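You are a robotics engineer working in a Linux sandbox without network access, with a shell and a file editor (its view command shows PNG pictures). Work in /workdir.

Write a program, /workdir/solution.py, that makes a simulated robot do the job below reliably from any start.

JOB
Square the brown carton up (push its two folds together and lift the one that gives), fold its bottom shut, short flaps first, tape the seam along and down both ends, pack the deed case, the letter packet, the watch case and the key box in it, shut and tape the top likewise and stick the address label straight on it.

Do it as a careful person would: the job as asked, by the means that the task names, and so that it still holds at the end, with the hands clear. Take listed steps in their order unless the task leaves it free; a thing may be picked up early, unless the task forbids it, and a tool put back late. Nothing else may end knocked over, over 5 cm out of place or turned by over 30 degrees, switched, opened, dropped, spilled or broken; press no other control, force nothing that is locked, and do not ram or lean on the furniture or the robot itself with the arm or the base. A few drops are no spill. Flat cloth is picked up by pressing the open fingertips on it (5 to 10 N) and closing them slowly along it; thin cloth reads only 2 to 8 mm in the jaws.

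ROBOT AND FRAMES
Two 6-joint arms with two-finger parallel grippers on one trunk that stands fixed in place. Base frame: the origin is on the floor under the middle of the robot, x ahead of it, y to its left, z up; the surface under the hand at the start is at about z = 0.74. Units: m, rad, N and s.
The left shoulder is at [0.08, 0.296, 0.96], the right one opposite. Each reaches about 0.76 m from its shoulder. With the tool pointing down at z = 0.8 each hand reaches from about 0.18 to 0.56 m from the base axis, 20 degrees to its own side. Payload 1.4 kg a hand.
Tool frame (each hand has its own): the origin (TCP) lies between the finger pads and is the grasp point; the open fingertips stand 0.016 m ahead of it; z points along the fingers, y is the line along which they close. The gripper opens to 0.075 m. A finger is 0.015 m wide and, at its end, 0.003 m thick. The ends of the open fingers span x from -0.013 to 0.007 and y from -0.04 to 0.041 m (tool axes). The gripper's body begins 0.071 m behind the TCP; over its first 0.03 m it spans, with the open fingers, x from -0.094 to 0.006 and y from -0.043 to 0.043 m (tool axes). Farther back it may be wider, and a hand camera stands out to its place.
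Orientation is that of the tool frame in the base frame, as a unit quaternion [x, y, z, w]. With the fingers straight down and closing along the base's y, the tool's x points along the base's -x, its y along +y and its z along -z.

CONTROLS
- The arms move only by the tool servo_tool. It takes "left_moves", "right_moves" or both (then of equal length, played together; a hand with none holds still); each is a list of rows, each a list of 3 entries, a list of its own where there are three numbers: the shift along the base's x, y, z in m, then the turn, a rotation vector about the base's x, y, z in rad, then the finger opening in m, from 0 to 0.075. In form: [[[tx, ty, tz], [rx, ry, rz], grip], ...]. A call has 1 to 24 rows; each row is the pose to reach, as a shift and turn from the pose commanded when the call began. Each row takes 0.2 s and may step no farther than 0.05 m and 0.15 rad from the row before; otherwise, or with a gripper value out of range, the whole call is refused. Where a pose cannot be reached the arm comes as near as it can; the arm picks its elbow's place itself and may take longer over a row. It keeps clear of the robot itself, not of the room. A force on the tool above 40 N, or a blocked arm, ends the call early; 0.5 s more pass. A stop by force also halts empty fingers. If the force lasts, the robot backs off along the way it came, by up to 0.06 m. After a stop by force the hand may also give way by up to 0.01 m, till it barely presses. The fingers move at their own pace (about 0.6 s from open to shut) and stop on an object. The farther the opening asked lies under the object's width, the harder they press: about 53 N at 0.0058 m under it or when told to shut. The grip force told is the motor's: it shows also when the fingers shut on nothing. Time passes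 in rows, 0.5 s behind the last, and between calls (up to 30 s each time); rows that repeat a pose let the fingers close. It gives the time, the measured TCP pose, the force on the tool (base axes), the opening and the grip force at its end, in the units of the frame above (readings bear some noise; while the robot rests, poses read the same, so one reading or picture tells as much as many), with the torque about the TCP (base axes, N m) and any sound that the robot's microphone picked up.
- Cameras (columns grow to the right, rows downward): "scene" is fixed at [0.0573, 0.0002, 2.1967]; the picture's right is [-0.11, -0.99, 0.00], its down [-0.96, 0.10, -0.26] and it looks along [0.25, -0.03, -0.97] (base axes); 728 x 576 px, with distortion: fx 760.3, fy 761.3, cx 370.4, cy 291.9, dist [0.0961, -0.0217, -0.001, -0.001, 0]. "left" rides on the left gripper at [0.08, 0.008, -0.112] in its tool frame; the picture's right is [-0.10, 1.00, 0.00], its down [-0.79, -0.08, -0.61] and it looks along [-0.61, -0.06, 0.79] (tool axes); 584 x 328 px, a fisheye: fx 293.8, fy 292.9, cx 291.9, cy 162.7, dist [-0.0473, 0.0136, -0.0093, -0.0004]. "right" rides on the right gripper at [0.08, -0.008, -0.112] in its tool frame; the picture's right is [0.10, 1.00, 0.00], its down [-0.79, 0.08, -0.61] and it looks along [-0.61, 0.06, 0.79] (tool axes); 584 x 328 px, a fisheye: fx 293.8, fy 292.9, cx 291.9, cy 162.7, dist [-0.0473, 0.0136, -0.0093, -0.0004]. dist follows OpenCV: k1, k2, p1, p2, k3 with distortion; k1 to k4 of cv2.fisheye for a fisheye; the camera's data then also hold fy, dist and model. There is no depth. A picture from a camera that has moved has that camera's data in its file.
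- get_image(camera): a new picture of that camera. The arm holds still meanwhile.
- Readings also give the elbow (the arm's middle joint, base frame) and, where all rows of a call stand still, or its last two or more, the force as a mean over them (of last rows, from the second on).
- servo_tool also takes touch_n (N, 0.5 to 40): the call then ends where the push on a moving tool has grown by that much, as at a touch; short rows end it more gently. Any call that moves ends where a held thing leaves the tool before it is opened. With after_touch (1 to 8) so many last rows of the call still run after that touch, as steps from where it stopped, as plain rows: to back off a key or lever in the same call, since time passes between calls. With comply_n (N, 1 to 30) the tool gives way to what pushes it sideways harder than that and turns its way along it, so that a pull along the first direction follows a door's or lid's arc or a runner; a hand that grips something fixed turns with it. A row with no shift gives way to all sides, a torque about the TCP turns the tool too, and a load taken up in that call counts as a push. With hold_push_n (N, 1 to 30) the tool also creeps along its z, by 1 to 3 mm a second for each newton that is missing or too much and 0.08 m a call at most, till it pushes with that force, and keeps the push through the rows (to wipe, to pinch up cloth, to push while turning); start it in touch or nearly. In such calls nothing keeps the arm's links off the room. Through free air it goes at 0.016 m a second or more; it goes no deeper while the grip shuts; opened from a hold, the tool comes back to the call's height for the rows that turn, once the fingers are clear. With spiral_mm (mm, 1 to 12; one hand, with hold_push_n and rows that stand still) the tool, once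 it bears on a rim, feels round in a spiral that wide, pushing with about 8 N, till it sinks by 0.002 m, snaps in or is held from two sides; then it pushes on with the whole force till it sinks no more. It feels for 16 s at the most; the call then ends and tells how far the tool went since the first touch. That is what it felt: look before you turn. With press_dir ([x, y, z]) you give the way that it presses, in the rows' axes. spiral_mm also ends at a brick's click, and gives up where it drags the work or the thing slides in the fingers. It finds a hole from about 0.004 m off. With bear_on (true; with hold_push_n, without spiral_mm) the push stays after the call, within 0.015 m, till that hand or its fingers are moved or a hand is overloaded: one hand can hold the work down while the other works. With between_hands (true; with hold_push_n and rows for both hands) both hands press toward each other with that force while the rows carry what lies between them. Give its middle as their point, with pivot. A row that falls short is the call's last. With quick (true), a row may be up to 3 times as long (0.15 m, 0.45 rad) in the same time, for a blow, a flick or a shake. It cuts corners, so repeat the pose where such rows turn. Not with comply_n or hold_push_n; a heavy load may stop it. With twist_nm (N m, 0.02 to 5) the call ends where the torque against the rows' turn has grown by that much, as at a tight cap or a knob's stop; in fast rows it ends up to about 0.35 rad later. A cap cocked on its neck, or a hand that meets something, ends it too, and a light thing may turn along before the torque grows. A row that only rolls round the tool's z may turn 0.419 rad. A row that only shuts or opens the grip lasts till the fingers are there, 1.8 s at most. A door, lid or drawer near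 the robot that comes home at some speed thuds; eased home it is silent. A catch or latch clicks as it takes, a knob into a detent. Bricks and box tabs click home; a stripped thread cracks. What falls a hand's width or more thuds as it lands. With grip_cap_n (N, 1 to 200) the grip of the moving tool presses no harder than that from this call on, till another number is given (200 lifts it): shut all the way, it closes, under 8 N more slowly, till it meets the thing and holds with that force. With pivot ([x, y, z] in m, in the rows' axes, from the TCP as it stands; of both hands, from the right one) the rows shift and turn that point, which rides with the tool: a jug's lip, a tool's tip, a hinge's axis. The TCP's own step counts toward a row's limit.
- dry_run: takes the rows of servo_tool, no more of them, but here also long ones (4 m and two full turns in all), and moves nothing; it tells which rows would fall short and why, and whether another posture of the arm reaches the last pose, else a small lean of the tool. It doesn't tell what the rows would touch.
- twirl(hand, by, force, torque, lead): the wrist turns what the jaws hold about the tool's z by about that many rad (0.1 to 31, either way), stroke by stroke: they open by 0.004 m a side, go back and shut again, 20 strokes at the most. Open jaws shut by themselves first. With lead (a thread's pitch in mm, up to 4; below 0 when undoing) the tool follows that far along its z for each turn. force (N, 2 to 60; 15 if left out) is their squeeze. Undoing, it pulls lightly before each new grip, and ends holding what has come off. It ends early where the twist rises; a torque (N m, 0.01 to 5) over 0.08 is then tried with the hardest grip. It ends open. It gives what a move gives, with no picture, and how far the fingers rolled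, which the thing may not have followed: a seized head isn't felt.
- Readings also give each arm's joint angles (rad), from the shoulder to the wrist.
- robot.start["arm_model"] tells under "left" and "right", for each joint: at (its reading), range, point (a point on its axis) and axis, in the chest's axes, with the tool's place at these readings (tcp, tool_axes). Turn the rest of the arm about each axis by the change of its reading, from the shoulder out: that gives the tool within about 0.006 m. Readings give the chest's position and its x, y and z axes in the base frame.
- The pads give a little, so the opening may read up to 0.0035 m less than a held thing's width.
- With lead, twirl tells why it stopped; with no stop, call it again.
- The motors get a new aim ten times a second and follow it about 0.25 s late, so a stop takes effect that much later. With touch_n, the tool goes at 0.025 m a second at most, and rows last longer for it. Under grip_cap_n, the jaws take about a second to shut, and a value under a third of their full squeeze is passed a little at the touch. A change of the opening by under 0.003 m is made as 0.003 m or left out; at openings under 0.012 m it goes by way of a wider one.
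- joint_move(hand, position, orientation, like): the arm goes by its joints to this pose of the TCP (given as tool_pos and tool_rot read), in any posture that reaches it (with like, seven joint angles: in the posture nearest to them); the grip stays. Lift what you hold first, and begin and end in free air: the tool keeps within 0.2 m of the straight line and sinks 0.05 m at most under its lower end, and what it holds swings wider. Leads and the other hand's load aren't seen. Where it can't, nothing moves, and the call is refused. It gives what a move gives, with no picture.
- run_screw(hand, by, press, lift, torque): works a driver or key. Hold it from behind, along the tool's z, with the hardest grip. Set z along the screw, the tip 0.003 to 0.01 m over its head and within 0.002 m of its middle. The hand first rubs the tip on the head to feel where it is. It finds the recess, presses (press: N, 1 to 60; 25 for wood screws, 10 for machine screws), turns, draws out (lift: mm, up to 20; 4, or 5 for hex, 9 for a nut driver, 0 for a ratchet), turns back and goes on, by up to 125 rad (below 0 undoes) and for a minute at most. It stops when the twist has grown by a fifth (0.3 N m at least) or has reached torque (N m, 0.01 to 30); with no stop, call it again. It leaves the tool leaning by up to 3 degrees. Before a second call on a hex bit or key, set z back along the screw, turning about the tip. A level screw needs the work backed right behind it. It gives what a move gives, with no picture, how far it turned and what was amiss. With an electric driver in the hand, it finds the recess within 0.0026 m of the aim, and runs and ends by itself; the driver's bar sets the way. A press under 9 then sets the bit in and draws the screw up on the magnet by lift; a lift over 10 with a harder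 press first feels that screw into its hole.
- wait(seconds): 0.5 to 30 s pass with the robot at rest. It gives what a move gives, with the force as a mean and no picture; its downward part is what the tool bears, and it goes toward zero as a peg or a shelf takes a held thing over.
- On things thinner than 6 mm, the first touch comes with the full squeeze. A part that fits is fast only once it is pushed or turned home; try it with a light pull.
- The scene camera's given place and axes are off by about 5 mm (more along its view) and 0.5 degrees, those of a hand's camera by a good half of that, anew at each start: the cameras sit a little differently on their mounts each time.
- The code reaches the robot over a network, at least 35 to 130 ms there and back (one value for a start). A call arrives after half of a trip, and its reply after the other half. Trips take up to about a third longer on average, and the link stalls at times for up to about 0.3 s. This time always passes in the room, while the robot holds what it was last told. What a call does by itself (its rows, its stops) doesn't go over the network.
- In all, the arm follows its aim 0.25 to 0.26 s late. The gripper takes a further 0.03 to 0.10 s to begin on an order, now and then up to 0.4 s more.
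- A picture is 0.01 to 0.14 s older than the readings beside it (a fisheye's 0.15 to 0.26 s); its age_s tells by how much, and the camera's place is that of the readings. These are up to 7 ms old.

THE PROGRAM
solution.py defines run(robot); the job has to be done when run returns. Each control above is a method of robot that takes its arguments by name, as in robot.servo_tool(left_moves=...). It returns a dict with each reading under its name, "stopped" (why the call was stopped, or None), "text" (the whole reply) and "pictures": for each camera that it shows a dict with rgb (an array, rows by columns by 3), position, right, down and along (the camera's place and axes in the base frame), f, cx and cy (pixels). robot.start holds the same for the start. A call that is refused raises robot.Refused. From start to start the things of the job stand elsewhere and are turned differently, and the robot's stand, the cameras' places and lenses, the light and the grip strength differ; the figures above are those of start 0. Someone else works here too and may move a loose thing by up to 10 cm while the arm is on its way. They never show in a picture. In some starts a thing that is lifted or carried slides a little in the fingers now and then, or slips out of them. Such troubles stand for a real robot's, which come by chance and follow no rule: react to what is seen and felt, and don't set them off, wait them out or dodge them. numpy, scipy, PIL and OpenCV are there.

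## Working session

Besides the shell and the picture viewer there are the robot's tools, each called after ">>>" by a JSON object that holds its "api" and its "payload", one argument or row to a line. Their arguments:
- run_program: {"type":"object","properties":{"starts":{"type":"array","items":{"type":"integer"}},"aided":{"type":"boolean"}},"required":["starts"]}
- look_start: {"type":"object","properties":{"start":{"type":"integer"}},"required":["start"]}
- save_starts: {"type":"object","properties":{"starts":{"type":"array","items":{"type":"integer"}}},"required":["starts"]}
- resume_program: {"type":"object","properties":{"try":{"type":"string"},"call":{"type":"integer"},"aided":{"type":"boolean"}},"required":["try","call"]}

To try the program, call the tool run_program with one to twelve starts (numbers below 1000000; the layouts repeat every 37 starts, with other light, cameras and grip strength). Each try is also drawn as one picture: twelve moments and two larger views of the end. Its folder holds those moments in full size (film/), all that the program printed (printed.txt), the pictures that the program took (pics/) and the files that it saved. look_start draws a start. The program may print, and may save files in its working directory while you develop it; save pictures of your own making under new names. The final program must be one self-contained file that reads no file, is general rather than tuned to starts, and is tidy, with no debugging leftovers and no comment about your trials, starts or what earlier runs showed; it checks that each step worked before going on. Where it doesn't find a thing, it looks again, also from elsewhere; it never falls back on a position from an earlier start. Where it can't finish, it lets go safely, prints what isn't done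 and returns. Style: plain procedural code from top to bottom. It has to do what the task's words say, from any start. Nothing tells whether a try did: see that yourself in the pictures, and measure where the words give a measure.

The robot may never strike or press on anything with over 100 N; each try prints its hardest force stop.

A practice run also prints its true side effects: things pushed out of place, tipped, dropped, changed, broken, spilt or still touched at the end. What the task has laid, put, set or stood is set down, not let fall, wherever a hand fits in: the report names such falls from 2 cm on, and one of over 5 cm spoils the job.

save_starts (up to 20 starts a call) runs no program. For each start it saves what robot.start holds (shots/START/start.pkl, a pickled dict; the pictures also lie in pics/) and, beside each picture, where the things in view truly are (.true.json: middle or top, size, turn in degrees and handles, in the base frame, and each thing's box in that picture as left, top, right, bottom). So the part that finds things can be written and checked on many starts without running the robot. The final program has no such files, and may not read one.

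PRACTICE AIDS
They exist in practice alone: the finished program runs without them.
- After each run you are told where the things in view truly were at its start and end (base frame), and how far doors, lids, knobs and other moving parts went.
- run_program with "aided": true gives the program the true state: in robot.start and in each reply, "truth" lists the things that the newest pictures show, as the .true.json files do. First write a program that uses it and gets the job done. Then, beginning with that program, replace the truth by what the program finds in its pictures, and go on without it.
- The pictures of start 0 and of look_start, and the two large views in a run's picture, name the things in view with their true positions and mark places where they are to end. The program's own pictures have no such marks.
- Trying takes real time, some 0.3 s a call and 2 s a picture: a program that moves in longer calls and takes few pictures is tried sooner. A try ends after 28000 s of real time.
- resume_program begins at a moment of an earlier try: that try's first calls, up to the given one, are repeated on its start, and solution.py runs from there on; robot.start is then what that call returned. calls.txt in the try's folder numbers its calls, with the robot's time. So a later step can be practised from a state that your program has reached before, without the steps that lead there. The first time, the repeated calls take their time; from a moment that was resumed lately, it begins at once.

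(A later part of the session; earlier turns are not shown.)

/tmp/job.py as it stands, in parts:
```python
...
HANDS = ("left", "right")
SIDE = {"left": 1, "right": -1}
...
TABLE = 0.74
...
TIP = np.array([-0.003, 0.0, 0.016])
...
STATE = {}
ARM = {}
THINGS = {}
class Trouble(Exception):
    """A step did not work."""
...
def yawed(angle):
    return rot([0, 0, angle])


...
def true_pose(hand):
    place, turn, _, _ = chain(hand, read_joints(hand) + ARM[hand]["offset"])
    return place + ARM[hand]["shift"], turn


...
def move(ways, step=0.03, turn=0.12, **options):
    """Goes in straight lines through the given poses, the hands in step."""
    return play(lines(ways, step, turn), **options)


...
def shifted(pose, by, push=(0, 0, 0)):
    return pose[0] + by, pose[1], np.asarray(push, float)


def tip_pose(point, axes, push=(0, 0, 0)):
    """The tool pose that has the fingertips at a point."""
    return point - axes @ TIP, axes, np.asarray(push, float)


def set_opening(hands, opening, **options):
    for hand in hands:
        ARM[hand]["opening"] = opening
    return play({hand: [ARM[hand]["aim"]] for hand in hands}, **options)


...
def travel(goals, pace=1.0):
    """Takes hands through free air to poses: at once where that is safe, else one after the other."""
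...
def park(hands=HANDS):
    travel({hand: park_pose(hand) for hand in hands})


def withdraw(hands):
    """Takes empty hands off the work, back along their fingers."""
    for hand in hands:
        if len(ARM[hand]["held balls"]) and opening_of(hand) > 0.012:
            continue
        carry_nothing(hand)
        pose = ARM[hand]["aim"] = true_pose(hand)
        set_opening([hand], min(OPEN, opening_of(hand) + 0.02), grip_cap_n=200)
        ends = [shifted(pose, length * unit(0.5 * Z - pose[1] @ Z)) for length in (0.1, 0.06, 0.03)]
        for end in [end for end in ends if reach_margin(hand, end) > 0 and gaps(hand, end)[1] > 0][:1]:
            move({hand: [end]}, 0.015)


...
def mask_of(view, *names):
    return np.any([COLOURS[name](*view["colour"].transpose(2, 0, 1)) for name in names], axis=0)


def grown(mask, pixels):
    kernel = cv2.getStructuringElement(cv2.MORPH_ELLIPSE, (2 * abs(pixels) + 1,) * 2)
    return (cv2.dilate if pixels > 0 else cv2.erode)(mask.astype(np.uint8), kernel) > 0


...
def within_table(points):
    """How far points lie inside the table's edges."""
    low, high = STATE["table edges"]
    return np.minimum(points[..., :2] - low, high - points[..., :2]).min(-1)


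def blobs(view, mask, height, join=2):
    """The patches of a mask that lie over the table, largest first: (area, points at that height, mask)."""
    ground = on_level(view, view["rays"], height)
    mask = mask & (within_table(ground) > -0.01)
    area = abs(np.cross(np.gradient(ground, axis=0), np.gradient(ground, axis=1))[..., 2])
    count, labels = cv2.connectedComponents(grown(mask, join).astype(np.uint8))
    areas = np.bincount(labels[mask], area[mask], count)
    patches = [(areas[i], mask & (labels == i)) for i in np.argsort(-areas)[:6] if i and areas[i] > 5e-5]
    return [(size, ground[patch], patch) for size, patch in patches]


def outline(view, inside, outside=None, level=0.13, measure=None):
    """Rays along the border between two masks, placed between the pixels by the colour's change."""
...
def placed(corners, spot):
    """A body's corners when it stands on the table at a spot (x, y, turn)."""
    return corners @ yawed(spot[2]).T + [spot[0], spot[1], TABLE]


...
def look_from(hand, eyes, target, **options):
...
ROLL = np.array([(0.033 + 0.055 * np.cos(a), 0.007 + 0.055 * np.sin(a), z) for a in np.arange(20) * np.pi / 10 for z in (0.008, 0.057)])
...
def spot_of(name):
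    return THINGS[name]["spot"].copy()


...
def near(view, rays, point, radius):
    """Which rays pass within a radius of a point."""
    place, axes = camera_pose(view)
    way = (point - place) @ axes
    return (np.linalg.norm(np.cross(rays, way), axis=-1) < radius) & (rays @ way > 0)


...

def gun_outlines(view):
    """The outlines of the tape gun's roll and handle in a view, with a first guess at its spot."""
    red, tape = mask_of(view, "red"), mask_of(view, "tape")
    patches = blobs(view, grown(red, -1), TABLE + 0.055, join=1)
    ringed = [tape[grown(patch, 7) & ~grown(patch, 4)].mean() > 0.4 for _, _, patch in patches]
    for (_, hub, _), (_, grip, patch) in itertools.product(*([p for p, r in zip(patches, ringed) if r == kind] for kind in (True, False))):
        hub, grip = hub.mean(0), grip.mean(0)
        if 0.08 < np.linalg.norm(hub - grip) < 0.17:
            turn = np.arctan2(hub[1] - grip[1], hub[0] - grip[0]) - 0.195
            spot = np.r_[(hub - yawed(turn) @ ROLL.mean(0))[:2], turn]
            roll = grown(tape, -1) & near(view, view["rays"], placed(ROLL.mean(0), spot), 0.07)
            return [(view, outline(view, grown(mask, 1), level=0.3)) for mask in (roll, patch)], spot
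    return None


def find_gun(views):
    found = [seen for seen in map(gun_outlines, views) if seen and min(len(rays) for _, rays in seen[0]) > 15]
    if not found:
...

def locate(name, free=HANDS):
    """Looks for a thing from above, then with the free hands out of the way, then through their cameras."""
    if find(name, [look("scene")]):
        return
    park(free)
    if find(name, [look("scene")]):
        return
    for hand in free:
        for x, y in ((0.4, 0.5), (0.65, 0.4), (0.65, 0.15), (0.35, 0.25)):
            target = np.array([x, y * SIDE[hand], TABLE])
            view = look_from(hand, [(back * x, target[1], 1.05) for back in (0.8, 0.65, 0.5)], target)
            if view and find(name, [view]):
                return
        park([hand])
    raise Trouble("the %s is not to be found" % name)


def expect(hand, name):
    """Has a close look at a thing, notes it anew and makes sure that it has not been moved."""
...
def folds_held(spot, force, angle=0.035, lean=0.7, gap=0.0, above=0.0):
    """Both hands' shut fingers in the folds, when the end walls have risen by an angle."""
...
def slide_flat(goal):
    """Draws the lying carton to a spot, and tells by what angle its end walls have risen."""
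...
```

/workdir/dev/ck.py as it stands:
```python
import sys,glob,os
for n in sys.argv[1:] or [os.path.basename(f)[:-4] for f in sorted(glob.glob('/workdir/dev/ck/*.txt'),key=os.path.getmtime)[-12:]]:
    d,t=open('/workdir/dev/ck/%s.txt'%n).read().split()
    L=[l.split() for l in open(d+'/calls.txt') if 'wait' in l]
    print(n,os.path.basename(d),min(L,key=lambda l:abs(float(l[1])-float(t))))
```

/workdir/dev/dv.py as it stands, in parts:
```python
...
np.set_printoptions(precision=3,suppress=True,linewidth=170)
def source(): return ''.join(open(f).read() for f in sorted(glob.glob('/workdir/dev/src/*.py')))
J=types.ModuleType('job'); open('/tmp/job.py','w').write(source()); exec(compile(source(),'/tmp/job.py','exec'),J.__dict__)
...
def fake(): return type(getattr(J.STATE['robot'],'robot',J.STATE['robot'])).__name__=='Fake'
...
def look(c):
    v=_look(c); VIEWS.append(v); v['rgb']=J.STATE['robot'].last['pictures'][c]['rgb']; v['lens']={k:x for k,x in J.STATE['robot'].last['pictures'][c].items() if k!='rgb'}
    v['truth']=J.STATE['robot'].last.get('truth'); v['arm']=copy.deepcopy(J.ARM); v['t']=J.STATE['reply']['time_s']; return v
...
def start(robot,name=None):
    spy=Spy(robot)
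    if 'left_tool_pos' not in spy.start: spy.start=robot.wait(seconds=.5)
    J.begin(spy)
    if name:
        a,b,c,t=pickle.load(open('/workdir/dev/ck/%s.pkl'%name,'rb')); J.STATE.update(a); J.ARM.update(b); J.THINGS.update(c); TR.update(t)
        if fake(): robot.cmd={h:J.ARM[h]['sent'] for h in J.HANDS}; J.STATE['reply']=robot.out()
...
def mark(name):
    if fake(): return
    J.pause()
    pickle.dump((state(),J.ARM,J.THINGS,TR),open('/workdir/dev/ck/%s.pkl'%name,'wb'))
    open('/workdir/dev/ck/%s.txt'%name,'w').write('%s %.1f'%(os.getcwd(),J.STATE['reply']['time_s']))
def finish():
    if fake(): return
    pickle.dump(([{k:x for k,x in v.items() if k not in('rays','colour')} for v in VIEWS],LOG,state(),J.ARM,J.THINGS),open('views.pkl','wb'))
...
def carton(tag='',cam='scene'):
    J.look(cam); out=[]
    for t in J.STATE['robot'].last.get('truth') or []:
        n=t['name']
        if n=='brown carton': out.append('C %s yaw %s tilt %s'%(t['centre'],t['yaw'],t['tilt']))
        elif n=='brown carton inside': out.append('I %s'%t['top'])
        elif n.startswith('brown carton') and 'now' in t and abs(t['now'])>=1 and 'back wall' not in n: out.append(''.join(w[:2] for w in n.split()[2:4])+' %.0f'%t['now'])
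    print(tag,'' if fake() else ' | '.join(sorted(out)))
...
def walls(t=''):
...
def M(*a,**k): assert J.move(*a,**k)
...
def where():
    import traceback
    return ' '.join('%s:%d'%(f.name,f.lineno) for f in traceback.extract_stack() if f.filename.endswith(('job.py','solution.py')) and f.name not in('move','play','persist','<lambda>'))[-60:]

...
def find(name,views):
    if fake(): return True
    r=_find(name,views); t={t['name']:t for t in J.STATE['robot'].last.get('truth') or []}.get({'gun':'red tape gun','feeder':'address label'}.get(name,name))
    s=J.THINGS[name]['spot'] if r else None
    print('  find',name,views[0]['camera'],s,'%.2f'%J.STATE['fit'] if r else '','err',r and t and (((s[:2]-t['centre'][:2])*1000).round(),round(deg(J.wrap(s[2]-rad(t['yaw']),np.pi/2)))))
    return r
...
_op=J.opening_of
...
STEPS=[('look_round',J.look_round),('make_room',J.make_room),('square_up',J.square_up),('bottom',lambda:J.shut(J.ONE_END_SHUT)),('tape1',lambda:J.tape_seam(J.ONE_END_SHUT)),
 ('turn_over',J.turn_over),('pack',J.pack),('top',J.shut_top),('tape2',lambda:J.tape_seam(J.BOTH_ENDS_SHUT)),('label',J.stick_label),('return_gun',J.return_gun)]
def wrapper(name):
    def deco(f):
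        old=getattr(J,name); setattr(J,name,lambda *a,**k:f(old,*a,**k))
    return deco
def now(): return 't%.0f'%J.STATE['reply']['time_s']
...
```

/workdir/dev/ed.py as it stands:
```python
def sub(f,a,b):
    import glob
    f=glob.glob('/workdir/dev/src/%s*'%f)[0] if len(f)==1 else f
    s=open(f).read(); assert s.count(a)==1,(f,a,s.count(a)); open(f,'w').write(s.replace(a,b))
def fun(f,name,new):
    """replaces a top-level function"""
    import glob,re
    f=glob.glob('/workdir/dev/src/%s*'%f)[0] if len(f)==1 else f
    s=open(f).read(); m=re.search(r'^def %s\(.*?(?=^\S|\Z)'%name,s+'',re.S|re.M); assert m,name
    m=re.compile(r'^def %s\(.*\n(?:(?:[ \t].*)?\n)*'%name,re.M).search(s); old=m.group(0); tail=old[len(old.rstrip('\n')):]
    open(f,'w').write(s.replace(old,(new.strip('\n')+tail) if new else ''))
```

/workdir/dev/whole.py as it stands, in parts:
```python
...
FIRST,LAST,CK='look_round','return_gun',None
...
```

>>> {"api": "run_program", "payload": {
  "starts": [36,0,22],
  "aided": true
}}

```text
start 36: the program ran to its end; ended at 307 s after 200 calls; force stops 0; side effects: none; picture: runs/083_start36/film.png
truly, at the start (base frame, m): deed case middle [0.474, -0.37, 0.758], turned -39.0 degrees; brown carton inside top [0.39, 0.174, 0.823], turned -100.0 degrees; letter packet middle [0.293, 0.429, 0.752], turned -104.0 degrees; watch case middle [0.303, 0.592, 0.756], turned 78.0 degrees; key box middle [0.4, 0.414, 0.753], turned -67.0 degrees; address label middle [0.579, 0.429, 0.815], turned -61.0 degrees; brown carton back bottom flap middle [0.315, 0.026, 0.751], turned to 0.0 degrees (shut 90.0, open 0.0); brown carton right bottom flap middle [0.312, -0.015, 0.745], turned to -0.0 degrees (shut 90.0, open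 0.0); brown carton back wall middle [0.405, 0.009, 0.751], turned to 178.0 degrees (shut 90.0, open 0.0); brown carton front bottom flap middle [0.344, 0.183, 0.742], turned to 0.0 degrees (shut 90.0, open 0.0); brown carton left bottom flap middle [0.355, 0.222, 0.748], turned to 0.0 degrees (shut 90.0, open 0.0); brown carton back top flap middle [0.495, -0.007, 0.751], turned to 0.0 degrees (shut 90.0, open 0.0); brown carton left wall middle [0.441, 0.206, 0.748], turned to 2.0 degrees (shut 90.0, open 0.0); brown carton front top flap middle [0.524, 0.15, 0.742], turned to 0.0 degrees (shut 90.0, open 0.0); brown carton left top flap middle [0.527, 0.19, 0.748], turned to 0.0 degrees (shut 90.0, open 0.0); red tape gun middle [0.508, -0.207, 0.769], turned -5.0 degrees
truly, at the end (base frame, m): deed case middle [0.474, -0.37, 0.758], turned -39.0 degrees; brown carton inside top [0.39, 0.174, 0.823], turned -100.0 degrees; letter packet middle [0.293, 0.429, 0.752], turned -104.0 degrees; watch case middle [0.303, 0.592, 0.756], turned 78.0 degrees; key box middle [0.4, 0.414, 0.753], turned -67.0 degrees; address label middle [0.579, 0.429, 0.815], turned -61.0 degrees; red tape gun middle [0.286, -0.446, 0.769], turned 31.0 degrees; brown carton left bottom flap middle [0.355, 0.222, 0.748], turned to 0.0 degrees (shut 90.0, open 0.0)
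truly, parts that move: brown carton back bottom flap turns from 90 (shut) to 0 (open) degrees: 0 at the start, 0 to 0 on the way, 0 at the end; brown carton right bottom flap turns from 90 (shut) to 0 (open) degrees: -0 at the start, -0 to -0 on the way, -0 at the end; brown carton back wall turns from 90 (shut) to 0 (open) degrees: 178 at the start, 178 to 178 on the way, 178 at the end; brown carton front bottom flap turns from 90 (shut) to 0 (open) degrees: 0 at the start, 0 to 0 on the way, 0 at the end; brown carton left bottom flap turns from 90 (shut) to 0 (open) degrees: 0 at the start, 0 to 0 on the way, 0 at the end; brown carton back top flap turns from 90 (shut) to 0 (open) degrees: 0 at the start, 0 to 0 on the way, 0 at the end; brown carton left wall turns from 90 (shut) to 0 (open) degrees: 2 at the start, 2 to 2 on the way, 2 at the end; brown carton front top flap turns from 90 (shut) to 0 (open) degrees: 0 at the start, 0 to 0 on the way, 0 at the end
None
  find feeder scene [0.574 0.432 0.51 ] 1.00 err (array([-5.,  3.]), 0)
  lying t7 0.035 [ 0.43   0.169 -0.171] true None
  lying t82 0.035 [ 0.437  0.165 -0.176] true None
  find deed case scene [ 0.477 -0.369 -0.676] 1.00 err (array([3., 1.]), 0)
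  find letter packet scene [0.298 0.426 1.319] 0.79 err (array([ 5., -3.]), 0)
  find watch case scene [0.308 0.589 1.35 ] 1.00 err (array([ 5., -3.]), -1)
  find key box scene [ 0.405  0.411 -1.178] 1.00 err (array([ 5., -3.]), 0)
  find gun scene [ 0.514 -0.203 -0.061] 0.95 err None
  find feeder scene [0.582 0.426 0.505] 1.00 err (array([ 3., -3.]), 0)
# make_room t85
  find gun scene [ 0.514 -0.203 -0.06 ] 0.94 err None
  find gun right [ 0.51  -0.215 -0.104] 0.82 err (array([ 2., -8.]), -1)
  find gun scene None  err False
  find gun scene None  err False
  find gun left None  err False
  find gun left None  err False
  find gun left None  err False
  find gun left None  err False
  find gun right None  err False
  find gun right None  err False
  find gun right None  err False
  find gun right None  err False
  !! t158 move_gun the gun is not to be found move_gun:1428 locate:869
  find gun scene None  err False
  find gun scene None  err False
  find gun left None  err False
  find gun left None  err False
  find gun left None  err False
  find gun left None  err False
  find gun right None  err False
  find gun right None  err False
  find gun right None  err False
  find gun right None  err False
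  !! t208 move_gun the gun is not to be found move_gun:1428 locate:869
  find gun scene None  err False
  find gun scene None  err False
  find gun left None  err False
  find gun left None  err False
  find gun left None  err False
  find gun left None  err False
  find gun right None  err False
  find gun right None  err False
  find gun right None  err False
  find gun right None  err False
  !! t257 move_gun the gun is not to be found move_gun:1428 locate:869
  find gun scene None  err False
  find gun scene None  err False
  find gun left None  err False
  find gun left None  err False
  find gun left None  err False
  find gun left None  err False
  find gun right None  err False
  find gun right None  err False
  find gun right None  err False
  find gun right None  err False
  !! t307 move_gun the gun is not to be found move_gun:1428 locate:869
FAILED t307 Trouble('the gun is not to be found') make_room:1798 <lambda>:178 _:215 persist:414 loud:211 move_gun:1428 locate:869
end I [0.39, 0.174, 0.823]

start 0: the program ran to its end; ended at 244 s after 146 calls; force stops 0; side effects: none; picture: runs/083_start0/film.png
truly, at the start (base frame, m): brown carton middle [0.411, 0.104, 0.742], turned -74.0 degrees; deed case middle [0.387, -0.517, 0.758], turned -169.0 degrees; brown carton inside top [0.368, 0.092, 0.823], turned -74.0 degrees; letter packet middle [0.272, 0.271, 0.752], turned -82.0 degrees; watch case middle [0.51, 0.415, 0.756], turned 96.0 degrees; key box middle [0.396, 0.359, 0.753], turned 18.0 degrees; address label middle [0.615, 0.321, 0.815], turned -112.0 degrees; brown carton back bottom flap middle [0.367, -0.075, 0.751], turned to 0.0 degrees (shut 90.0, open 0.0); brown carton front bottom flap middle [0.323,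 0.079, 0.742], turned to 0.0 degrees (shut 90.0, open 0.0); brown carton left bottom flap middle [0.315, 0.118, 0.748], turned to 0.0 degrees (shut 90.0, open 0.0); brown carton back wall middle [0.454, -0.05, 0.751], turned to 178.0 degrees (shut 90.0, open 0.0); brown carton left wall middle [0.4, 0.142, 0.748], turned to 2.0 degrees (shut 90.0, open 0.0); brown carton left top flap middle [0.484, 0.166, 0.748], turned to 0.0 degrees (shut 90.0, open 0.0); brown carton front top flap middle [0.498, 0.129, 0.742], turned to 0.0 degrees (shut 90.0, open 0.0); brown carton back top flap middle [0.542, -0.025, 0.751], turned to 0.0 degrees (shut 90.0, open 0.0); red tape gun middle [0.458, -0.267, 0.769], turned 2.0 degrees
truly, at the end (base frame, m): brown carton middle [0.43, 0.13, 0.742], turned -90.0 degrees; deed case middle [0.387, -0.517, 0.758], turned -169.0 degrees; brown carton inside top [0.385, 0.129, 0.823], turned -90.0 degrees; letter packet middle [0.284, 0.381, 0.752], turned -82.0 degrees; watch case middle [0.51, 0.415, 0.756], turned 96.0 degrees; key box middle [0.396, 0.359, 0.753], turned 18.0 degrees; address label middle [0.615, 0.321, 0.815], turned -112.0 degrees; brown carton left wall middle [0.43, 0.17, 0.748], turned to 2.0 degrees (shut 90.0, open 0.0); brown carton left bottom flap middle [0.342, 0.169, 0.748], turned to 0.3 degrees (shut 90.0, open 0.0); brown carton left top flap middle [0.517, 0.17, 0.748], turned to 0.0 degrees (shut 90.0, open 0.0); brown carton back wall middle [0.431, -0.03, 0.751], turned to 178.0 degrees (shut 90.0, open 0.0); brown carton front bottom flap middle [0.339, 0.129, 0.742], turned to 0.0 degrees (shut 90.0, open 0.0); brown carton back bottom flap middle [0.339, -0.031, 0.751], turned to 0.4 degrees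 (shut 90.0, open 0.0); brown carton front top flap middle [0.521, 0.13, 0.742], turned to 0.0 degrees (shut 90.0, open 0.0); brown carton back top flap middle [0.522, -0.03, 0.751], turned to 0.0 degrees (shut 90.0, open 0.0); label feeder middle [0.639, 0.311, 0.777], turned -112.0 degrees
truly, parts that move: brown carton back bottom flap turns from 90 (shut) to 0 (open) degrees: 0 at the start, 0 to 0.4 on the way, 0.4 at the end; brown carton front bottom flap turns from 90 (shut) to 0 (open) degrees: 0 at the start, 0 to 0 on the way, 0 at the end; brown carton left bottom flap turns from 90 (shut) to 0 (open) degrees: 0 at the start, 0 to 0.3 on the way, 0.3 at the end; brown carton back wall turns from 90 (shut) to 0 (open) degrees: 178 at the start, 178 to 178 on the way, 178 at the end; brown carton left wall turns from 90 (shut) to 0 (open) degrees: 2 at the start, 2 to 2 on the way, 2 at the end; brown carton left top flap turns from 90 (shut) to 0 (open) degrees: 0 at the start, 0 to 0 on the way, 0 at the end; brown carton front top flap turns from 90 (shut) to 0 (open) degrees: 0 at the start, 0 to 0 on the way, 0 at the end; brown carton back top flap turns from 90 (shut) to 0 (open) degrees: 0 at the start, 0 to 0 on the way, 0 at the end
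462 -0.27   0.049] 0.92 err None
  find feeder scene [ 0.618  0.315 -0.383] 1.00 err (array([ 3., -6.]), 0)
# make_room t83
  find letter packet scene [0.275 0.267 1.718] 0.74 err (array([ 3., -4.]), 0)
  find letter packet left None  err False
  find letter packet scene [0.275 0.265 1.731] 0.62 err (array([ 3., -6.]), 1)
  aside letter packet [0.275 0.267 1.718] [0.29  0.375 1.718]
  find gun scene [ 0.462 -0.27   0.049] 0.92 err None
  find gun right [ 0.452 -0.278 -0.   ] 0.78 err (array([ -6., -11.]), -2)
  find gun scene None  err False
  find gun scene [ 0.305 -0.408  0.873] 1.00 err (array([-0.,  1.]), 1)
# square_up t136
  lying t137 0.2 [0.409 0.099 0.262] true ([0.411, 0.104, 0.742], -74.0)
  lying t151 0.2 [ 0.431  0.094 -0.017] true ([0.432, 0.098, 0.742], -90.0)
  carton t156 90 [ 0.431  0.094 -0.017] 0.95 [  0.731   0.826   4.631 200.   ] true ([0.387, 0.098, 0.823], -90.0)
  carton t165 7 [ 0.432  0.095 -0.011] 0.99 [ 0.758  0.949  5.532 29.236] true ([0.387, 0.098, 0.823], -90.0)
  !! t165 open_carton the carton's walls have not risen open_carton:1055 raise_walls:986
  lying t175 0.2 [ 0.431  0.094 -0.017] true ([0.432, 0.098, 0.742], -90.0)
  carton t180 90 [ 0.431  0.094 -0.017] 0.95 [  0.731   0.833   4.59  200.   ] true ([0.387, 0.098, 0.823], -90.0)
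  carton t189 7 [ 0.432  0.095 -0.009] 0.98 [ 0.807  0.891  5.594 29.783] true ([0.387, 0.098, 0.823], -90.0)
  !! t189 open_carton the carton's walls have not risen open_carton:1055 raise_walls:986
  lying t200 0.035 [ 0.433  0.094 -0.001] true ([0.432, 0.098, 0.742], -90.0)
  carton t204 90 [ 0.433  0.095 -0.001] 0.99 [  0.738   0.787   5.174 200.   ] true ([0.387, 0.098, 0.823], -90.0)
  carton t216 7 [ 0.431  0.106 -0.01 ] 0.99 [ 0.759  0.926  5.251 28.111] true ([0.386, 0.113, 0.823], -90.0)
  !! t216 open_carton the carton's walls have not risen open_carton:1055 raise_walls:986
  lying t227 0.035 [0.433 0.109 0.002] true ([0.431, 0.113, 0.742], -90.0)
  carton t232 90 [0.433 0.109 0.002] 0.99 [  0.742   0.789   5.228 200.   ] true ([0.386, 0.113, 0.823], -90.0)
  carton t244 7 [ 0.43   0.126 -0.004] 0.99 [ 0.821  0.803  5.283 28.859] true ([0.385, 0.129, 0.823], -90.0)
  !! t244 open_carton the carton's walls have not risen open_carton:1055 raise_walls:986
FAILED t244 Trouble("the carton's walls have not risen") square_up:1275 <lambda>:178 _:215 persist:414 loud:211 open_carton:1055 raise_walls:986
end C [0.43, 0.13, 0.742] yaw -90.0 tilt 0 | I [0.385, 0.129, 0.823] | lewa 2 | riwa 2

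start 22: the program ran to its end; ended at 296 s after 151 calls; force stops 0; side effects: none; picture: runs/083_start22/film.png
truly, at the start (base frame, m): deed case middle [0.419, -0.409, 0.758], turned -120.0 degrees; brown carton inside top [0.309, 0.209, 0.823], turned -75.0 degrees; letter packet middle [0.258, 0.456, 0.752], turned -100.0 degrees; watch case middle [0.403, 0.448, 0.756], turned 68.0 degrees; key box middle [0.563, 0.284, 0.753], turned 96.0 degrees; address label middle [0.506, 0.457, 0.815], turned -98.0 degrees; brown carton back bottom flap middle [0.306, 0.042, 0.751], turned to 0.0 degrees (shut 90.0, open 0.0); brown carton back wall middle [0.394, 0.066, 0.751], turned to 178.0 degrees (shut 90.0, open 0.0); brown carton front bottom flap middle [0.264, 0.196, 0.742], turned to 0.0 degrees (shut 90.0, open 0.0); brown carton left bottom flap middle [0.257, 0.236, 0.748], turned to 0.0 degrees (shut 90.0, open 0.0); brown carton left wall middle [0.341, 0.259, 0.748], turned to 2.0 degrees (shut 90.0, open 0.0); brown carton back top flap middle [0.483, 0.091, 0.751], turned to 0.0 degrees (shut 90.0, open 0.0); brown carton left top flap middle [0.425, 0.282, 0.748], turned to 0.0 degrees (shut 90.0, open 0.0); brown carton front top flap middle [0.44, 0.245, 0.742], turned to 0.0 degrees (shut 90.0, open 0.0); red tape gun middle [0.392, -0.187, 0.769], turned -7.0 degrees; label feeder middle [0.532, 0.453, 0.777], turned -98.0 degrees
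truly, at the end (base frame, m): brown carton middle [0.416, 0.069, 0.743], turned -90.0 degrees; deed case middle [0.419, -0.409, 0.758], turned -120.0 degrees; brown carton inside top [0.37, 0.069, 0.824], turned -90.0 degrees; letter packet middle [0.258, 0.456, 0.752], turned -100.0 degrees; watch case middle [0.403, 0.448, 0.756], turned 68.0 degrees; key box middle [0.563, 0.284, 0.753], turned 96.0 degrees; address label middle [0.506, 0.457, 0.815], turned -98.0 degrees; brown carton left wall middle [0.416, 0.11, 0.758], turned to 8.3 degrees (shut 90.0, open 0.0); brown carton back wall middle [0.414, -0.089, 0.77], turned to 171.7 degrees (shut 90.0, open 0.0); brown carton left bottom flap middle [0.328, 0.111, 0.757], turned to -0.9 degrees (shut 90.0, open 0.0); brown carton left top flap middle [0.503, 0.109, 0.758], turned to 3.4 degrees (shut 90.0, open 0.0); brown carton back bottom flap middle [0.323, -0.089, 0.769], turned to -1.0 degrees (shut 90.0, open 0.0); brown carton back top flap middle [0.506, -0.09, 0.772], turned to 0.4 degrees (shut 90.0, open 0.0); brown carton front bottom flap middle [0.325, 0.07, 0.742], turned to 1.2 degrees (shut 90.0, open 0.0); brown carton front top flap middle [0.507, 0.068, 0.743], turned to -2.9 degrees (shut 90.0, open 0.0); label feeder middle [0.532, 0.453, 0.777], turned -98.0 degrees
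truly, parts that move: brown carton back bottom flap turns from 90 (shut) to 0 (open) degrees: 0 at the start, -1 to 0.4 on the way, -1 at the end; brown carton back wall turns from 90 (shut) to 0 (open) degrees: 178 at the start, 90.1 to 178 on the way, 171.7 at the end; brown carton front bottom flap turns from 90 (shut) to 0 (open) degrees: 0 at the start, 0 to 2.4 on the way, 1.2 at the end; brown carton left bottom flap turns from 90 (shut) to 0 (open) degrees: 0 at the start, -1.1 to 0 on the way, -0.9 at the end; brown carton left wall turns from 90 (shut) to 0 (open) degrees: 2 at the start, 2 to 89.9 on the way, 8.3 at the end; brown carton back top flap turns from 90 (shut) to 0 (open) degrees: 0 at the start, 0 to 1.4 on the way, 0.4 at the end; brown carton left top flap turns from 90 (shut) to 0 (open) degrees: 0 at the start, 0 to 9.6 on the way, 3.4 at the end; brown carton front top flap turns from 90 (shut) to 0 (open) degrees: 0 at the start, -6.6 to 0 on the way, -2.9 at the end
(array([6., 5.]), 0)
# make_room t94
  find gun scene [ 0.401 -0.182 -0.099] 0.93 err None
  find gun right [ 0.4   -0.186 -0.131] 0.81 err (array([8., 1.]), 0)
  find gun scene [ 0.251 -0.443  0.859] 1.00 err (array([7., 8.]), 1)
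# square_up t120
  lying t124 0.2 [0.353 0.225 0.263] true ([0.352, 0.22, 0.742], -75.0)
  lying t142 0.035 [0.418 0.108 0.016] true ([0.413, 0.102, 0.742], -89.0)
  carton t147 90 [0.417 0.106 0.007] 0.66 [  0.818   0.775   5.068 200.   ] true ([0.368, 0.102, 0.823], -89.0)
  carton t159 86 [0.418 0.116 0.001] 0.86 [ 0.774  2.222  6.667 15.019] true ([0.371, 0.104, 0.823], -90.0) lt 2
  !! t172 open_carton a flap is not between the fingers open_carton:1056 stand_up:1009 pinch:1252
  lying t184 0.035 [0.34  0.102 0.142] true ([0.302, 0.09, 0.744], -81.0)
  lying t199 0.2 [ 0.373  0.185 -0.102] true ([0.369, 0.179, 0.743], -96.0)
  lying t217 0.2 [ 0.414  0.104 -0.017] true ([0.411, 0.099, 0.743], -91.0)
  carton t222 90 [ 0.414  0.104 -0.015] 0.91 [  0.711   0.927   5.171 200.   ] true ([0.365, 0.1, 0.824], -91.0) rb 1 fb 1 bb -1 lt 3
  carton t231 14 [ 0.414  0.085 -0.02 ] 0.89 [ 0.903  0.752  6.05  26.81 ] true ([0.365, 0.082, 0.824], -91.0) rb 1 bb -1 lt 3
  !! t231 open_carton the carton's walls have not risen open_carton:1055 raise_walls:986
  lying t242 0.2 [ 0.415  0.086 -0.012] true ([0.411, 0.081, 0.743], -91.0)
  carton t247 90 [ 0.415  0.085 -0.016] 0.82 [  0.764   0.762   4.96  200.   ] true ([0.365, 0.082, 0.824], -91.0) rb 1 fb 1 bb -1 lt 3
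  carton t256 14 [ 0.414  0.067 -0.017] 0.95 [ 0.882  0.716  5.789 26.743] true ([0.365, 0.063, 0.824], -91.0) rb 1 bb -1 lt 3
  !! t256 open_carton the carton's walls have not risen open_carton:1055 raise_walls:986
  lying t267 0.2 [ 0.415  0.066 -0.013] true ([0.412, 0.063, 0.743], -91.0)
  lying t281 0.2 [ 0.418  0.092 -0.   ] true ([0.415, 0.087, 0.743], -90.0)
  carton t286 90 [ 0.418  0.091 -0.004] 0.83 [  0.76    0.743   4.955 200.   ] true ([0.369, 0.087, 0.824], -90.0) rb 1 fb 1 bb -1 lt 3
  carton t295 13 [ 0.419  0.073 -0.003] 0.94 [ 0.741  0.903  5.843 26.616] true ([0.37, 0.069, 0.824], -90.0) rb 1 fb 1 bb -1 lt 3
  !! t295 open_carton the carton's walls have not risen open_carton:1055 raise_walls:986
FAILED t295 Trouble("the carton's walls have not risen") square_up:1275 <lambda>:178 _:215 persist:414 loud:211 open_carton:1055 raise_walls:986
end C [0.416, 0.069, 0.743] yaw -90.0 tilt 1 | I [0.37, 0.069, 0.824] | babo -1 | frbo 1 | leto 3 | lewa 8 | ribo 1 | riwa 8
```

```bash
cd /workdir; ls runs/083_start36/pics | wc -l; ls runs/083_start36/pics | sed -n 18,32p; ls runs/083_start22/pics | tail -n +18 | tr '\n' ' '; cat dev/sheet.py
```

```text
128
019_left.png
023_left.json
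023_left.png
026_left.json
026_left.png
030_left.json
030_left.png
035_right.json
035_right.png
039_right.json
039_right.png
042_right.json
042_right.png
046_right.json
046_right.png
019_left.png 024_left.json 024_left.png 028_left.json 028_left.png 032_left.json 032_left.png 037_right.json 037_right.png 041_right.json 041_right.png 044_right.json 044_right.png 048_right.json 048_right.png 052_right.json 052_right.png 055_right.json 055_right.png 059_right.json 059_right.png 061_scene.json 061_scene.png 064_scene.json 064_scene.png 066_scene.json 066_scene.png 071_right.json 071_right.png 083_scene.json 083_scene.png 086_scene.json 086_scene.png 094_scene.json 094_scene.png 097_scene.json 097_scene.png 104_scene.json 104_scene.png 118_scene.json 118_scene.png 124_scene.json 124_scene.png 131_scene.json 131_scene.png 134_scene.json 134_scene.png 139_scene.json 139_scene.png 145_scene.json 145_scene.png 148_scene.json 148_scene.png 153_scene.json 153_scene.png 159_scene.json 159_scene.png 164_scene.json 164_scene.png 167_scene.json 167_scene.png 172_scene.json 172_scene.png 173_scene.json 173_scene.png import sys,glob,os
from PIL import Image, ImageDraw
# usage: sheet.py run pattern cols scale [crop l,t,r,b] [indices]
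def last(): return sorted(glob.glob('/workdir/runs/*'),key=os.path.getmtime)[-1]
a=sys.argv[1:]
run=last() if a[0]=='last' else glob.glob('/workdir/runs/%s*'%a[0])[0]
fs=[]
for pat in a[1].split(','): fs+=glob.glob(run+'/'+(pat if '/' in pat else 'pics/*'+pat)+'*.png')
fs=sorted(set(fs),key=lambda f:(int(os.path.basename(f).split('_')[0]) if os.path.basename(f)[0].isdigit() else 0,f))
fs=[f for f in fs if not os.path.basename(f).startswith('000_')]
cols=int(a[2]);sc=float(a[3])
crop=tuple(map(int,a[4].split(','))) if len(a)>4 and a[4]!='-' else None
if len(a)>5: fs=eval('fs[%s]'%a[5]) if ':' in a[5] else [fs[int(i)] for i in a[5].split(',')]
ims=[]
for f in fs:
    im=Image.open(f).convert('RGB')
    if crop and (im.size[0]>600 or 'scene' not in a[1]): im=im.crop(crop)
    im=im.resize((int(im.size[0]*sc),int(im.size[1]*sc)),Image.LANCZOS)
    ImageDraw.Draw(im).text((3,3),os.path.basename(f)[:-4],fill=(255,255,0)); ims.append(im)
w=max(i.size[0] for i in ims);h=max(i.size[1] for i in ims)
W=Image.new('RGB',(w*min(cols,len(ims)),h*-(-len(ims)//cols)))
for i,im in enumerate(ims): W.paste(im,((i%cols)*w,(i//cols)*h))
W.save('/workdir/v/a.png'); print(run,len(ims),W.size)
```

View /workdir/runs/083_start22/film.png

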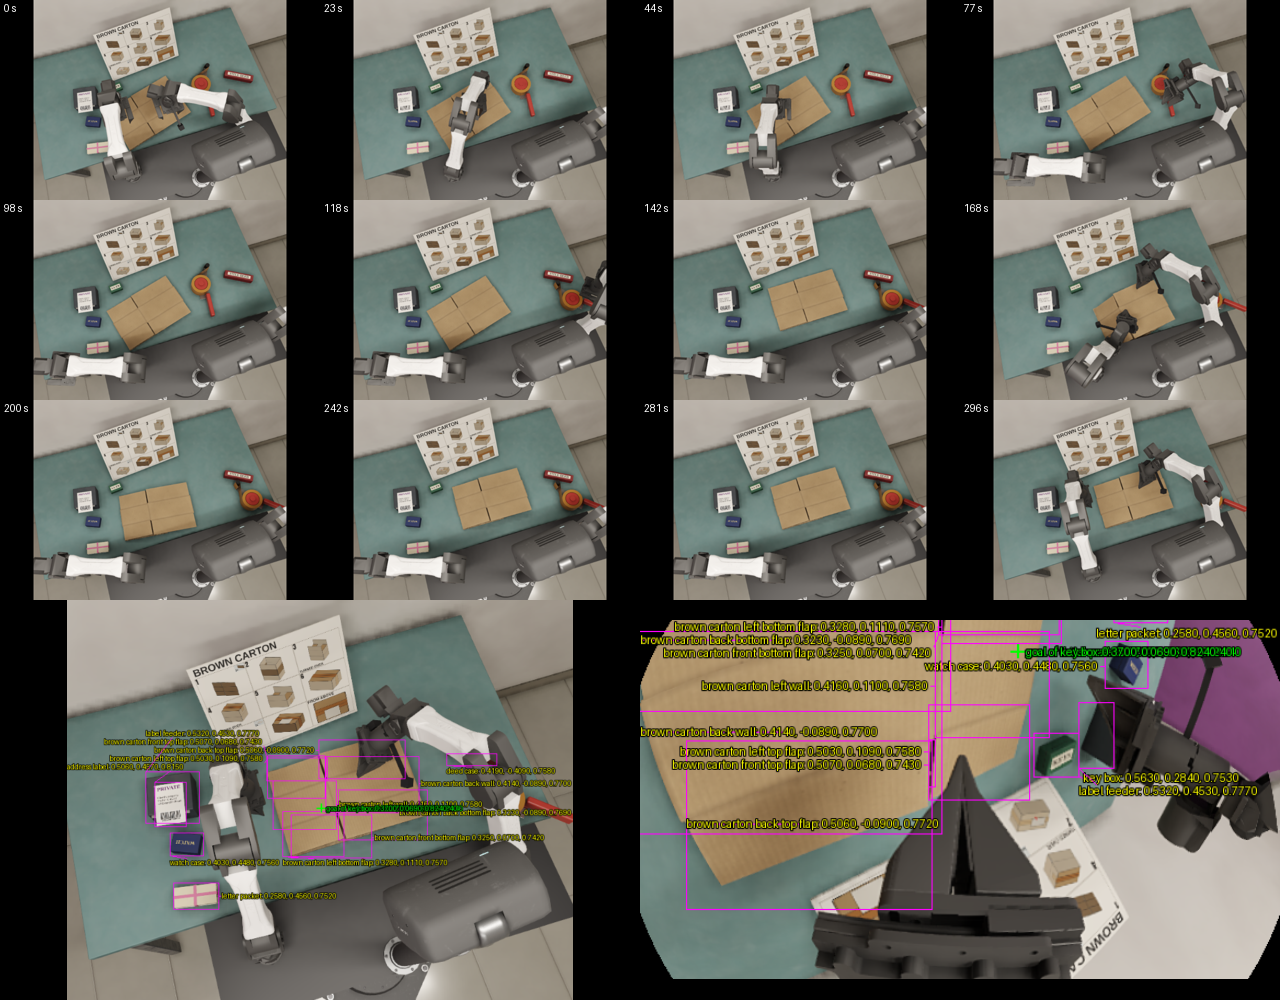

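```bash
cd /workdir && ls runs/083_start36/pics/*.png | xargs -n1 basename | sed -n 17,34p | tr '\n' ' '; python dev/sheet.py 083_start36 scene,right 3 .6 - 10:19
```

```text
050_right.png 053_right.png 057_right.png 059_scene.png 062_scene.png 064_scene.png 069_right.png 081_scene.png 083_scene.png 086_left.png 090_left.png 095_left.png 098_left.png 103_right.png 107_right.png 110_right.png 113_right.png 120_scene.png /workdir/runs/083_start36 9 (1308, 1035)
```

View /workdir/v/a.png

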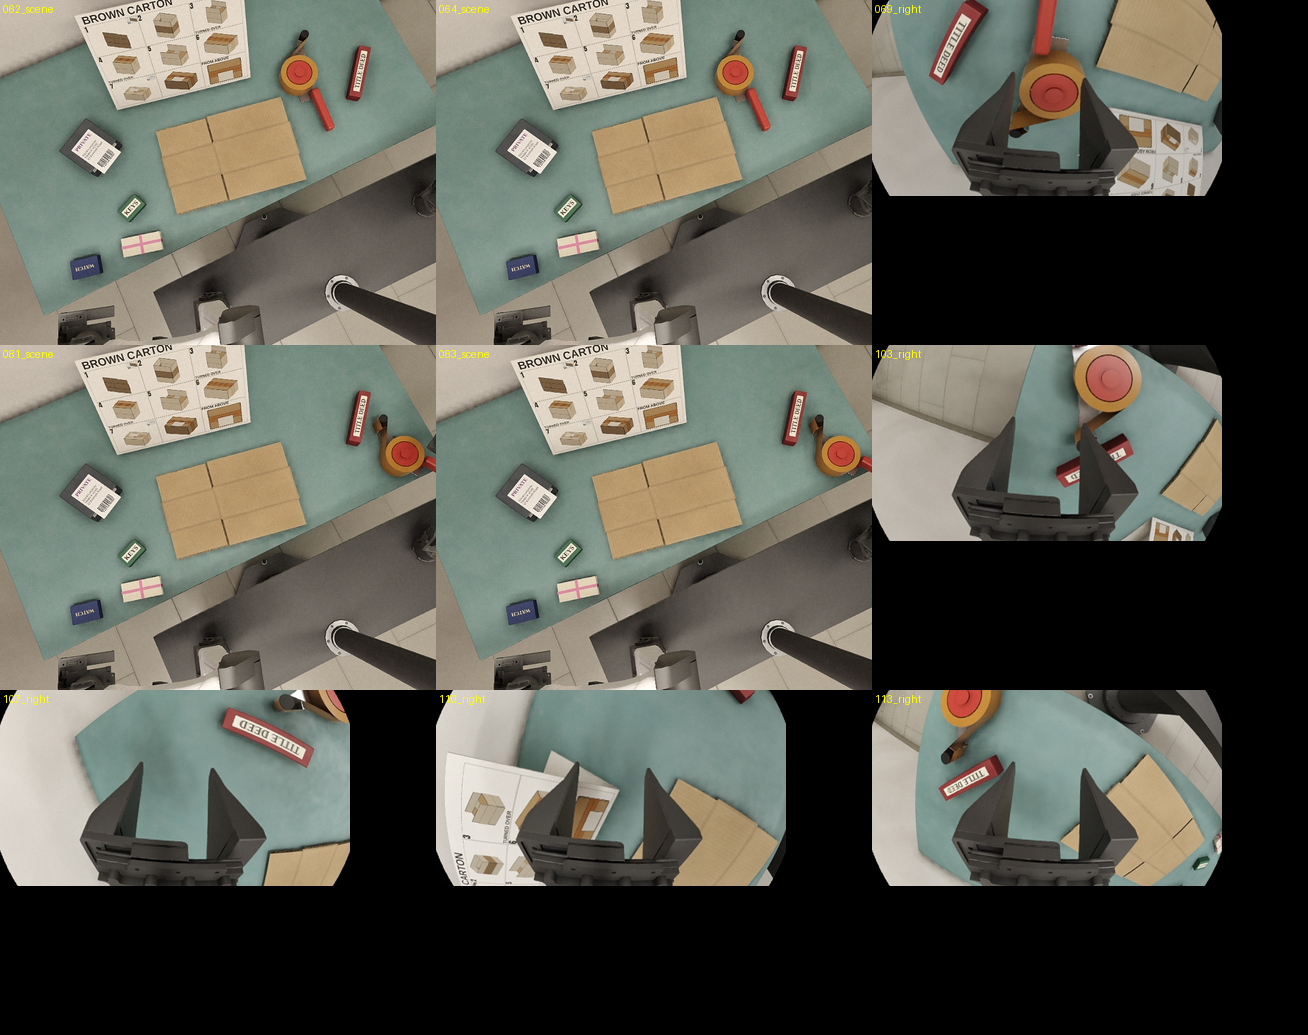

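```bash
cd /workdir && sed -n 98,118p runs/083_start22/calls.txt | cut -c1-200; ls runs/083_start22/film; python - <<'EOF'
from PIL import Image
import glob
f=sorted(glob.glob('/workdir/runs/083_start22/film/*'))
im=Image.open([x for x in f if '168' in x][0]) if any('168' in x for x in f) else Image.open(f[7])
print(im.size); im.crop((200,150,600,480)).resize((1000,825),Image.LANCZOS).save('/workdir/v/a.png')
EOF
python dev/ck.py
```

```text
98 184.5 s get_image
99 185.9 s servo_tool
100 190.2 s servo_tool
101 195.3 s servo_tool
102 199.4 s servo_tool
103 199.6 s get_image
104 200.8 s servo_tool
105 205.6 s servo_tool
106 209.0 s servo_tool
107 212.2 s servo_tool
108 216.6 s servo_tool
109 216.7 s get_image
110 218.1 s servo_tool
111 221.6 s servo_tool
112 221.8 s get_image
113 224.1 s servo_tool
114 225.4 s servo_tool
115 229.3 s servo_tool
116 231.2 s servo_tool
117 231.3 s get_image
118 232.8 s servo_tool
00_0s.png
01_23s.png
02_44s.png
03_77s.png
04_98s.png
05_118s.png
06_142s.png
07_168s.png
08_200s.png
09_242s.png
10_281s.png
11_296s.png
(640, 400)
topshut19 072_start19 ['340', '643.7', 's', 'wait']
sealed19 073_start19 ['425', '831.8', 's', 'wait']
topgun19 074_start19 ['353', '665.3', 's', 'wait']
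labelheld19 076_start19 ['443', '855.6', 's', 'wait']
labelup19 076_start19 ['456', '866.0', 's', 'wait']
labellaid19 077_start19 ['473', '885.3', 's', 'wait']
labelled19 077_start19 ['490', '907.2', 's', 'wait']
lying19 082_start19 ['62', '93.7', 's', 'wait']
stood19b 082_start19 ['80', '115.5', 's', 'wait']
shut19b 082_start19 ['119', '190.8', 's', 'wait']
083_look_round 083_start22 ['53', '93.6', 's', 'wait']
083_make_room 083_start0 ['86', '135.8', 's', 'wait']
```

View /workdir/v/a.png

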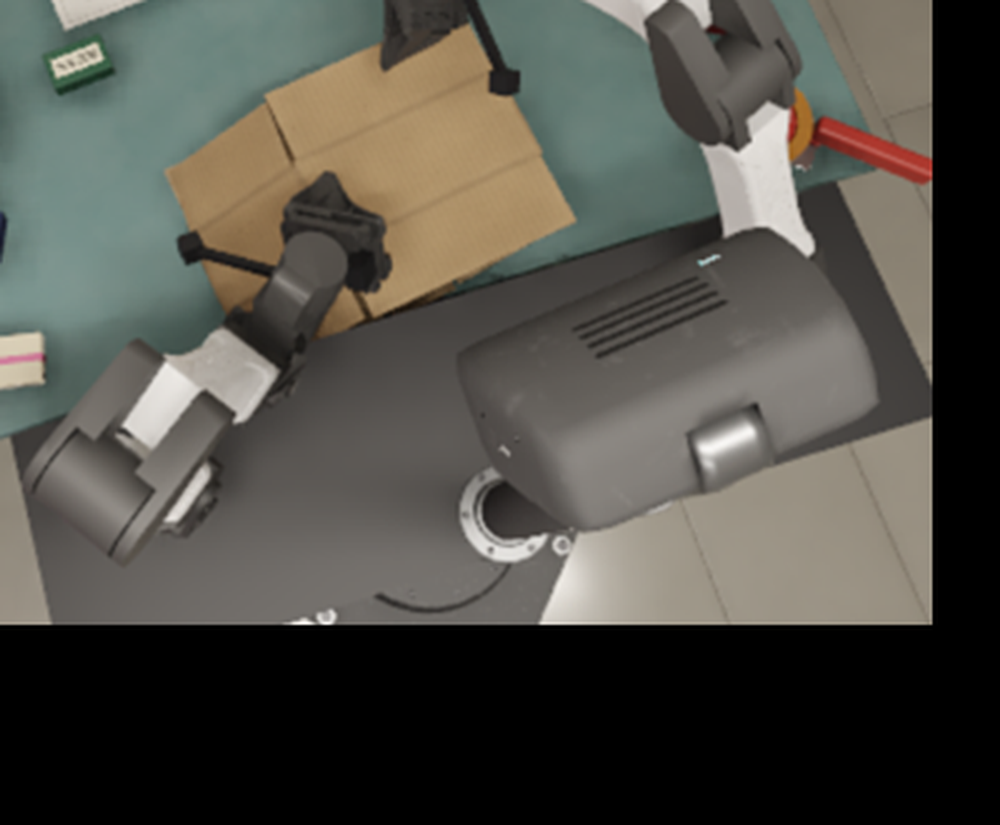

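```bash
cd /workdir && cat >> dev/dv.py <<'EOF'

TRACE=[]
@wrapper('play')
def _(old,paths,*a,**k):
    try: return old(paths,*a,**k)
    finally:
        if TRACE and not fake():
            w=where().split()[-2:]
            for c in TRACE[1:]: J.look(c)
            walls('   > '+' '.join(w)+' '+' '.join('%s%s w%.3f'%(h[0],((J.true_pose(h)[0]-J.ARM[h]['aim'][0])*1000).round().astype(int),_op(h)) for h in paths))
def session(robot,ck,body):
    """runs body with the log in a file; prints the troubles only"""
    import contextlib,io,traceback
    start(robot,ck); tag=os.path.basename(os.getcwd()).replace('start',''); J.STATE['tag']=tag; buf=open('log.txt','w') if not fake() else sys.stdout
    with contextlib.redirect_stdout(buf):
        try: body(); print('# END',now())
        except Exception as e: print('FAILED',now(),repr(e)[:200],' '.join('%s:%d'%(f.name,f.lineno) for f in traceback.extract_tb(e.__traceback__)[1:] if f.name not in('_','loud','persist','<lambda>'))); carton('end')
        finally: finish()
    if fake(): return
    buf.close(); print(''.join([l[:160].rstrip()+'\n' for l in open('log.txt') if l.startswith(('  !!','FAILED','# END'))][-6:]))
def steps(first,last):
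    names=[n for n,_ in STEPS]
    for name,step in STEPS[names.index(first):names.index(last)+1]:
        print('#',name,now()); step(); mark('%s_%s'%(J.STATE['tag'],name))
EOF
cat > dev/w.sh <<'EOF'
#!/bin/bash
# w.sh FIRST LAST [CK] [extra python]
ck=None; [ -n "$3" ] && ck="'$3'"
cat > /workdir/solution.py <<E
import sys; sys.path.insert(0,'/workdir/dev')
from dv import *
def body():
    ${4:-pass}
    steps('$1','$2')
def run(robot): session(robot,$ck,body)
E
[ -n "$3" ] && python /workdir/dev/ck.py $3
exit 0
EOF
cat > /tmp/e.py <<'EOF'
import sys; sys.path.insert(0,'/workdir/dev')
from ed import *
sub('c','def blobs(view, mask, height, join=2):','def blobs(view, mask, height, join=2, overhang=0.01):')
sub('c','(within_table(ground) > -0.01)','(within_table(ground) > -overhang)')
fun('d','gun_outlines','''
def gun_outlines(view):
    """The outlines of the tape gun's roll and handle in a view, with a first guess at its spot."""
    red, tape = grown(mask_of(view, "red"), -1), mask_of(view, "tape")
    for _, hub, disc in blobs(view, red, TABLE + 0.055, join=1):
        if tape[grown(disc, 7) & ~grown(disc, 4)].mean() < 0.4:
            continue
        hub = hub.mean(0)
        for _, grip, patch in blobs(view, red & near(view, view["rays"], hub, 0.21), TABLE + 0.045, join=1, overhang=0.2):
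            grip = grip.mean(0)
            if 0.08 < np.linalg.norm(hub - grip) < 0.17:
                turn = np.arctan2(hub[1] - grip[1], hub[0] - grip[0]) - 0.195
                spot = np.r_[(hub - yawed(turn) @ ROLL.mean(0))[:2], turn]
                roll = grown(tape, -1) & near(view, view["rays"], placed(ROLL.mean(0), spot), 0.07)
                return [(view, outline(view, grown(mask, 1), level=0.3)) for mask in (roll, patch)], spot
    return None
''')
fun('d','locate','''
def locate(name, free=HANDS):
    """Looks for a thing from above, then with the free hands out of the way, then through their cameras."""
    if find(name, [look("scene")]):
        return
    park(free)
    if find(name, [look("scene")]):
        return
    places = [(x, y * SIDE[hand]) for hand in free for x, y in ((0.3, 0.5), (0.45, 0.55), (0.65, 0.4), (0.65, 0.15), (0.35, 0.25))]
    if name in THINGS:
        places = [placed(-0.05 * X * (name == "gun"), spot_of(name))[:2]] + sorted(places, key=lambda place: -place[1] * spot_of(name)[1])
    for x, y in places:
        hand, target = HANDS[int(y < 0)], np.array([x, y, TABLE])
        view = hand in free and look_from(hand, [(out, y, 1.07) for out in (0.8 * x, 0.4, 0.33)], target, raised=0.05)
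        if view and find(name, [view]):
            return
    raise Trouble("the %s is not to be found" % name)
''')
sub('b','''def withdraw(hands):''','''def feel_table(poses):
    """Lowers hands to poses in which the fingertips should just touch the table, and on till they do.
    What they find corrects the arms' heights."""
    heights, depth = {hand: np.inf for hand in poses}, -0.006
    while heights:
        if depth > 0.02:
            raise Trouble("the table is not to be felt")
        move({hand: [shifted(poses[hand], -depth * Z)] * 2 for hand in heights}, 0.008)
        for hand, before in list(heights.items()):
            place, axes = true_pose(hand)
            heights[hand] = (place + axes @ TIP - poses[hand][0] - poses[hand][1] @ TIP)[2]
            if before - heights[hand] < 0.001:
                ARM[hand]["shift"] = ARM[hand]["shift"] - heights.pop(hand) * Z
        depth += 0.004


def withdraw(hands):''')
EOF
python /tmp/e.py
cat > solution.py <<'EOF'
import sys; sys.path.insert(0,'/workdir/dev')
from dv import *
def body():
    J.slide_flat(J.STATE['opening spot']); spot=J.spot_of('carton'); mark('flat0')
    J.set_opening(J.HANDS,0); J.travel(J.folds_held(spot,0,gap=.014,above=.05))
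    poses={h:J.tip_pose((p[0]+p[1]@J.TIP)*[1,1,0]+.74*Z,p[1]) for h,p in J.folds_held(spot,0,gap=.014).items()}
    for d in np.arange(-.012,.0141,.002):
        M({h:[J.shifted(poses[h],-d*Z)]*2 for h in J.HANDS},.008)
        print('%.3f'%d,*['%s %s F%s'%(h[0],((J.true_pose(h)[0]+J.true_pose(h)[1]@J.TIP-poses[h][0]-poses[h][1]@J.TIP)*1000).round(1),J.STATE['reply'][h+'_force']) for h in J.HANDS])
        if abs(d)<1e-5: J.look(L); J.look(R)
def run(robot): session(robot,'083_make_room',body)
EOF
```

```text
(no output)
```

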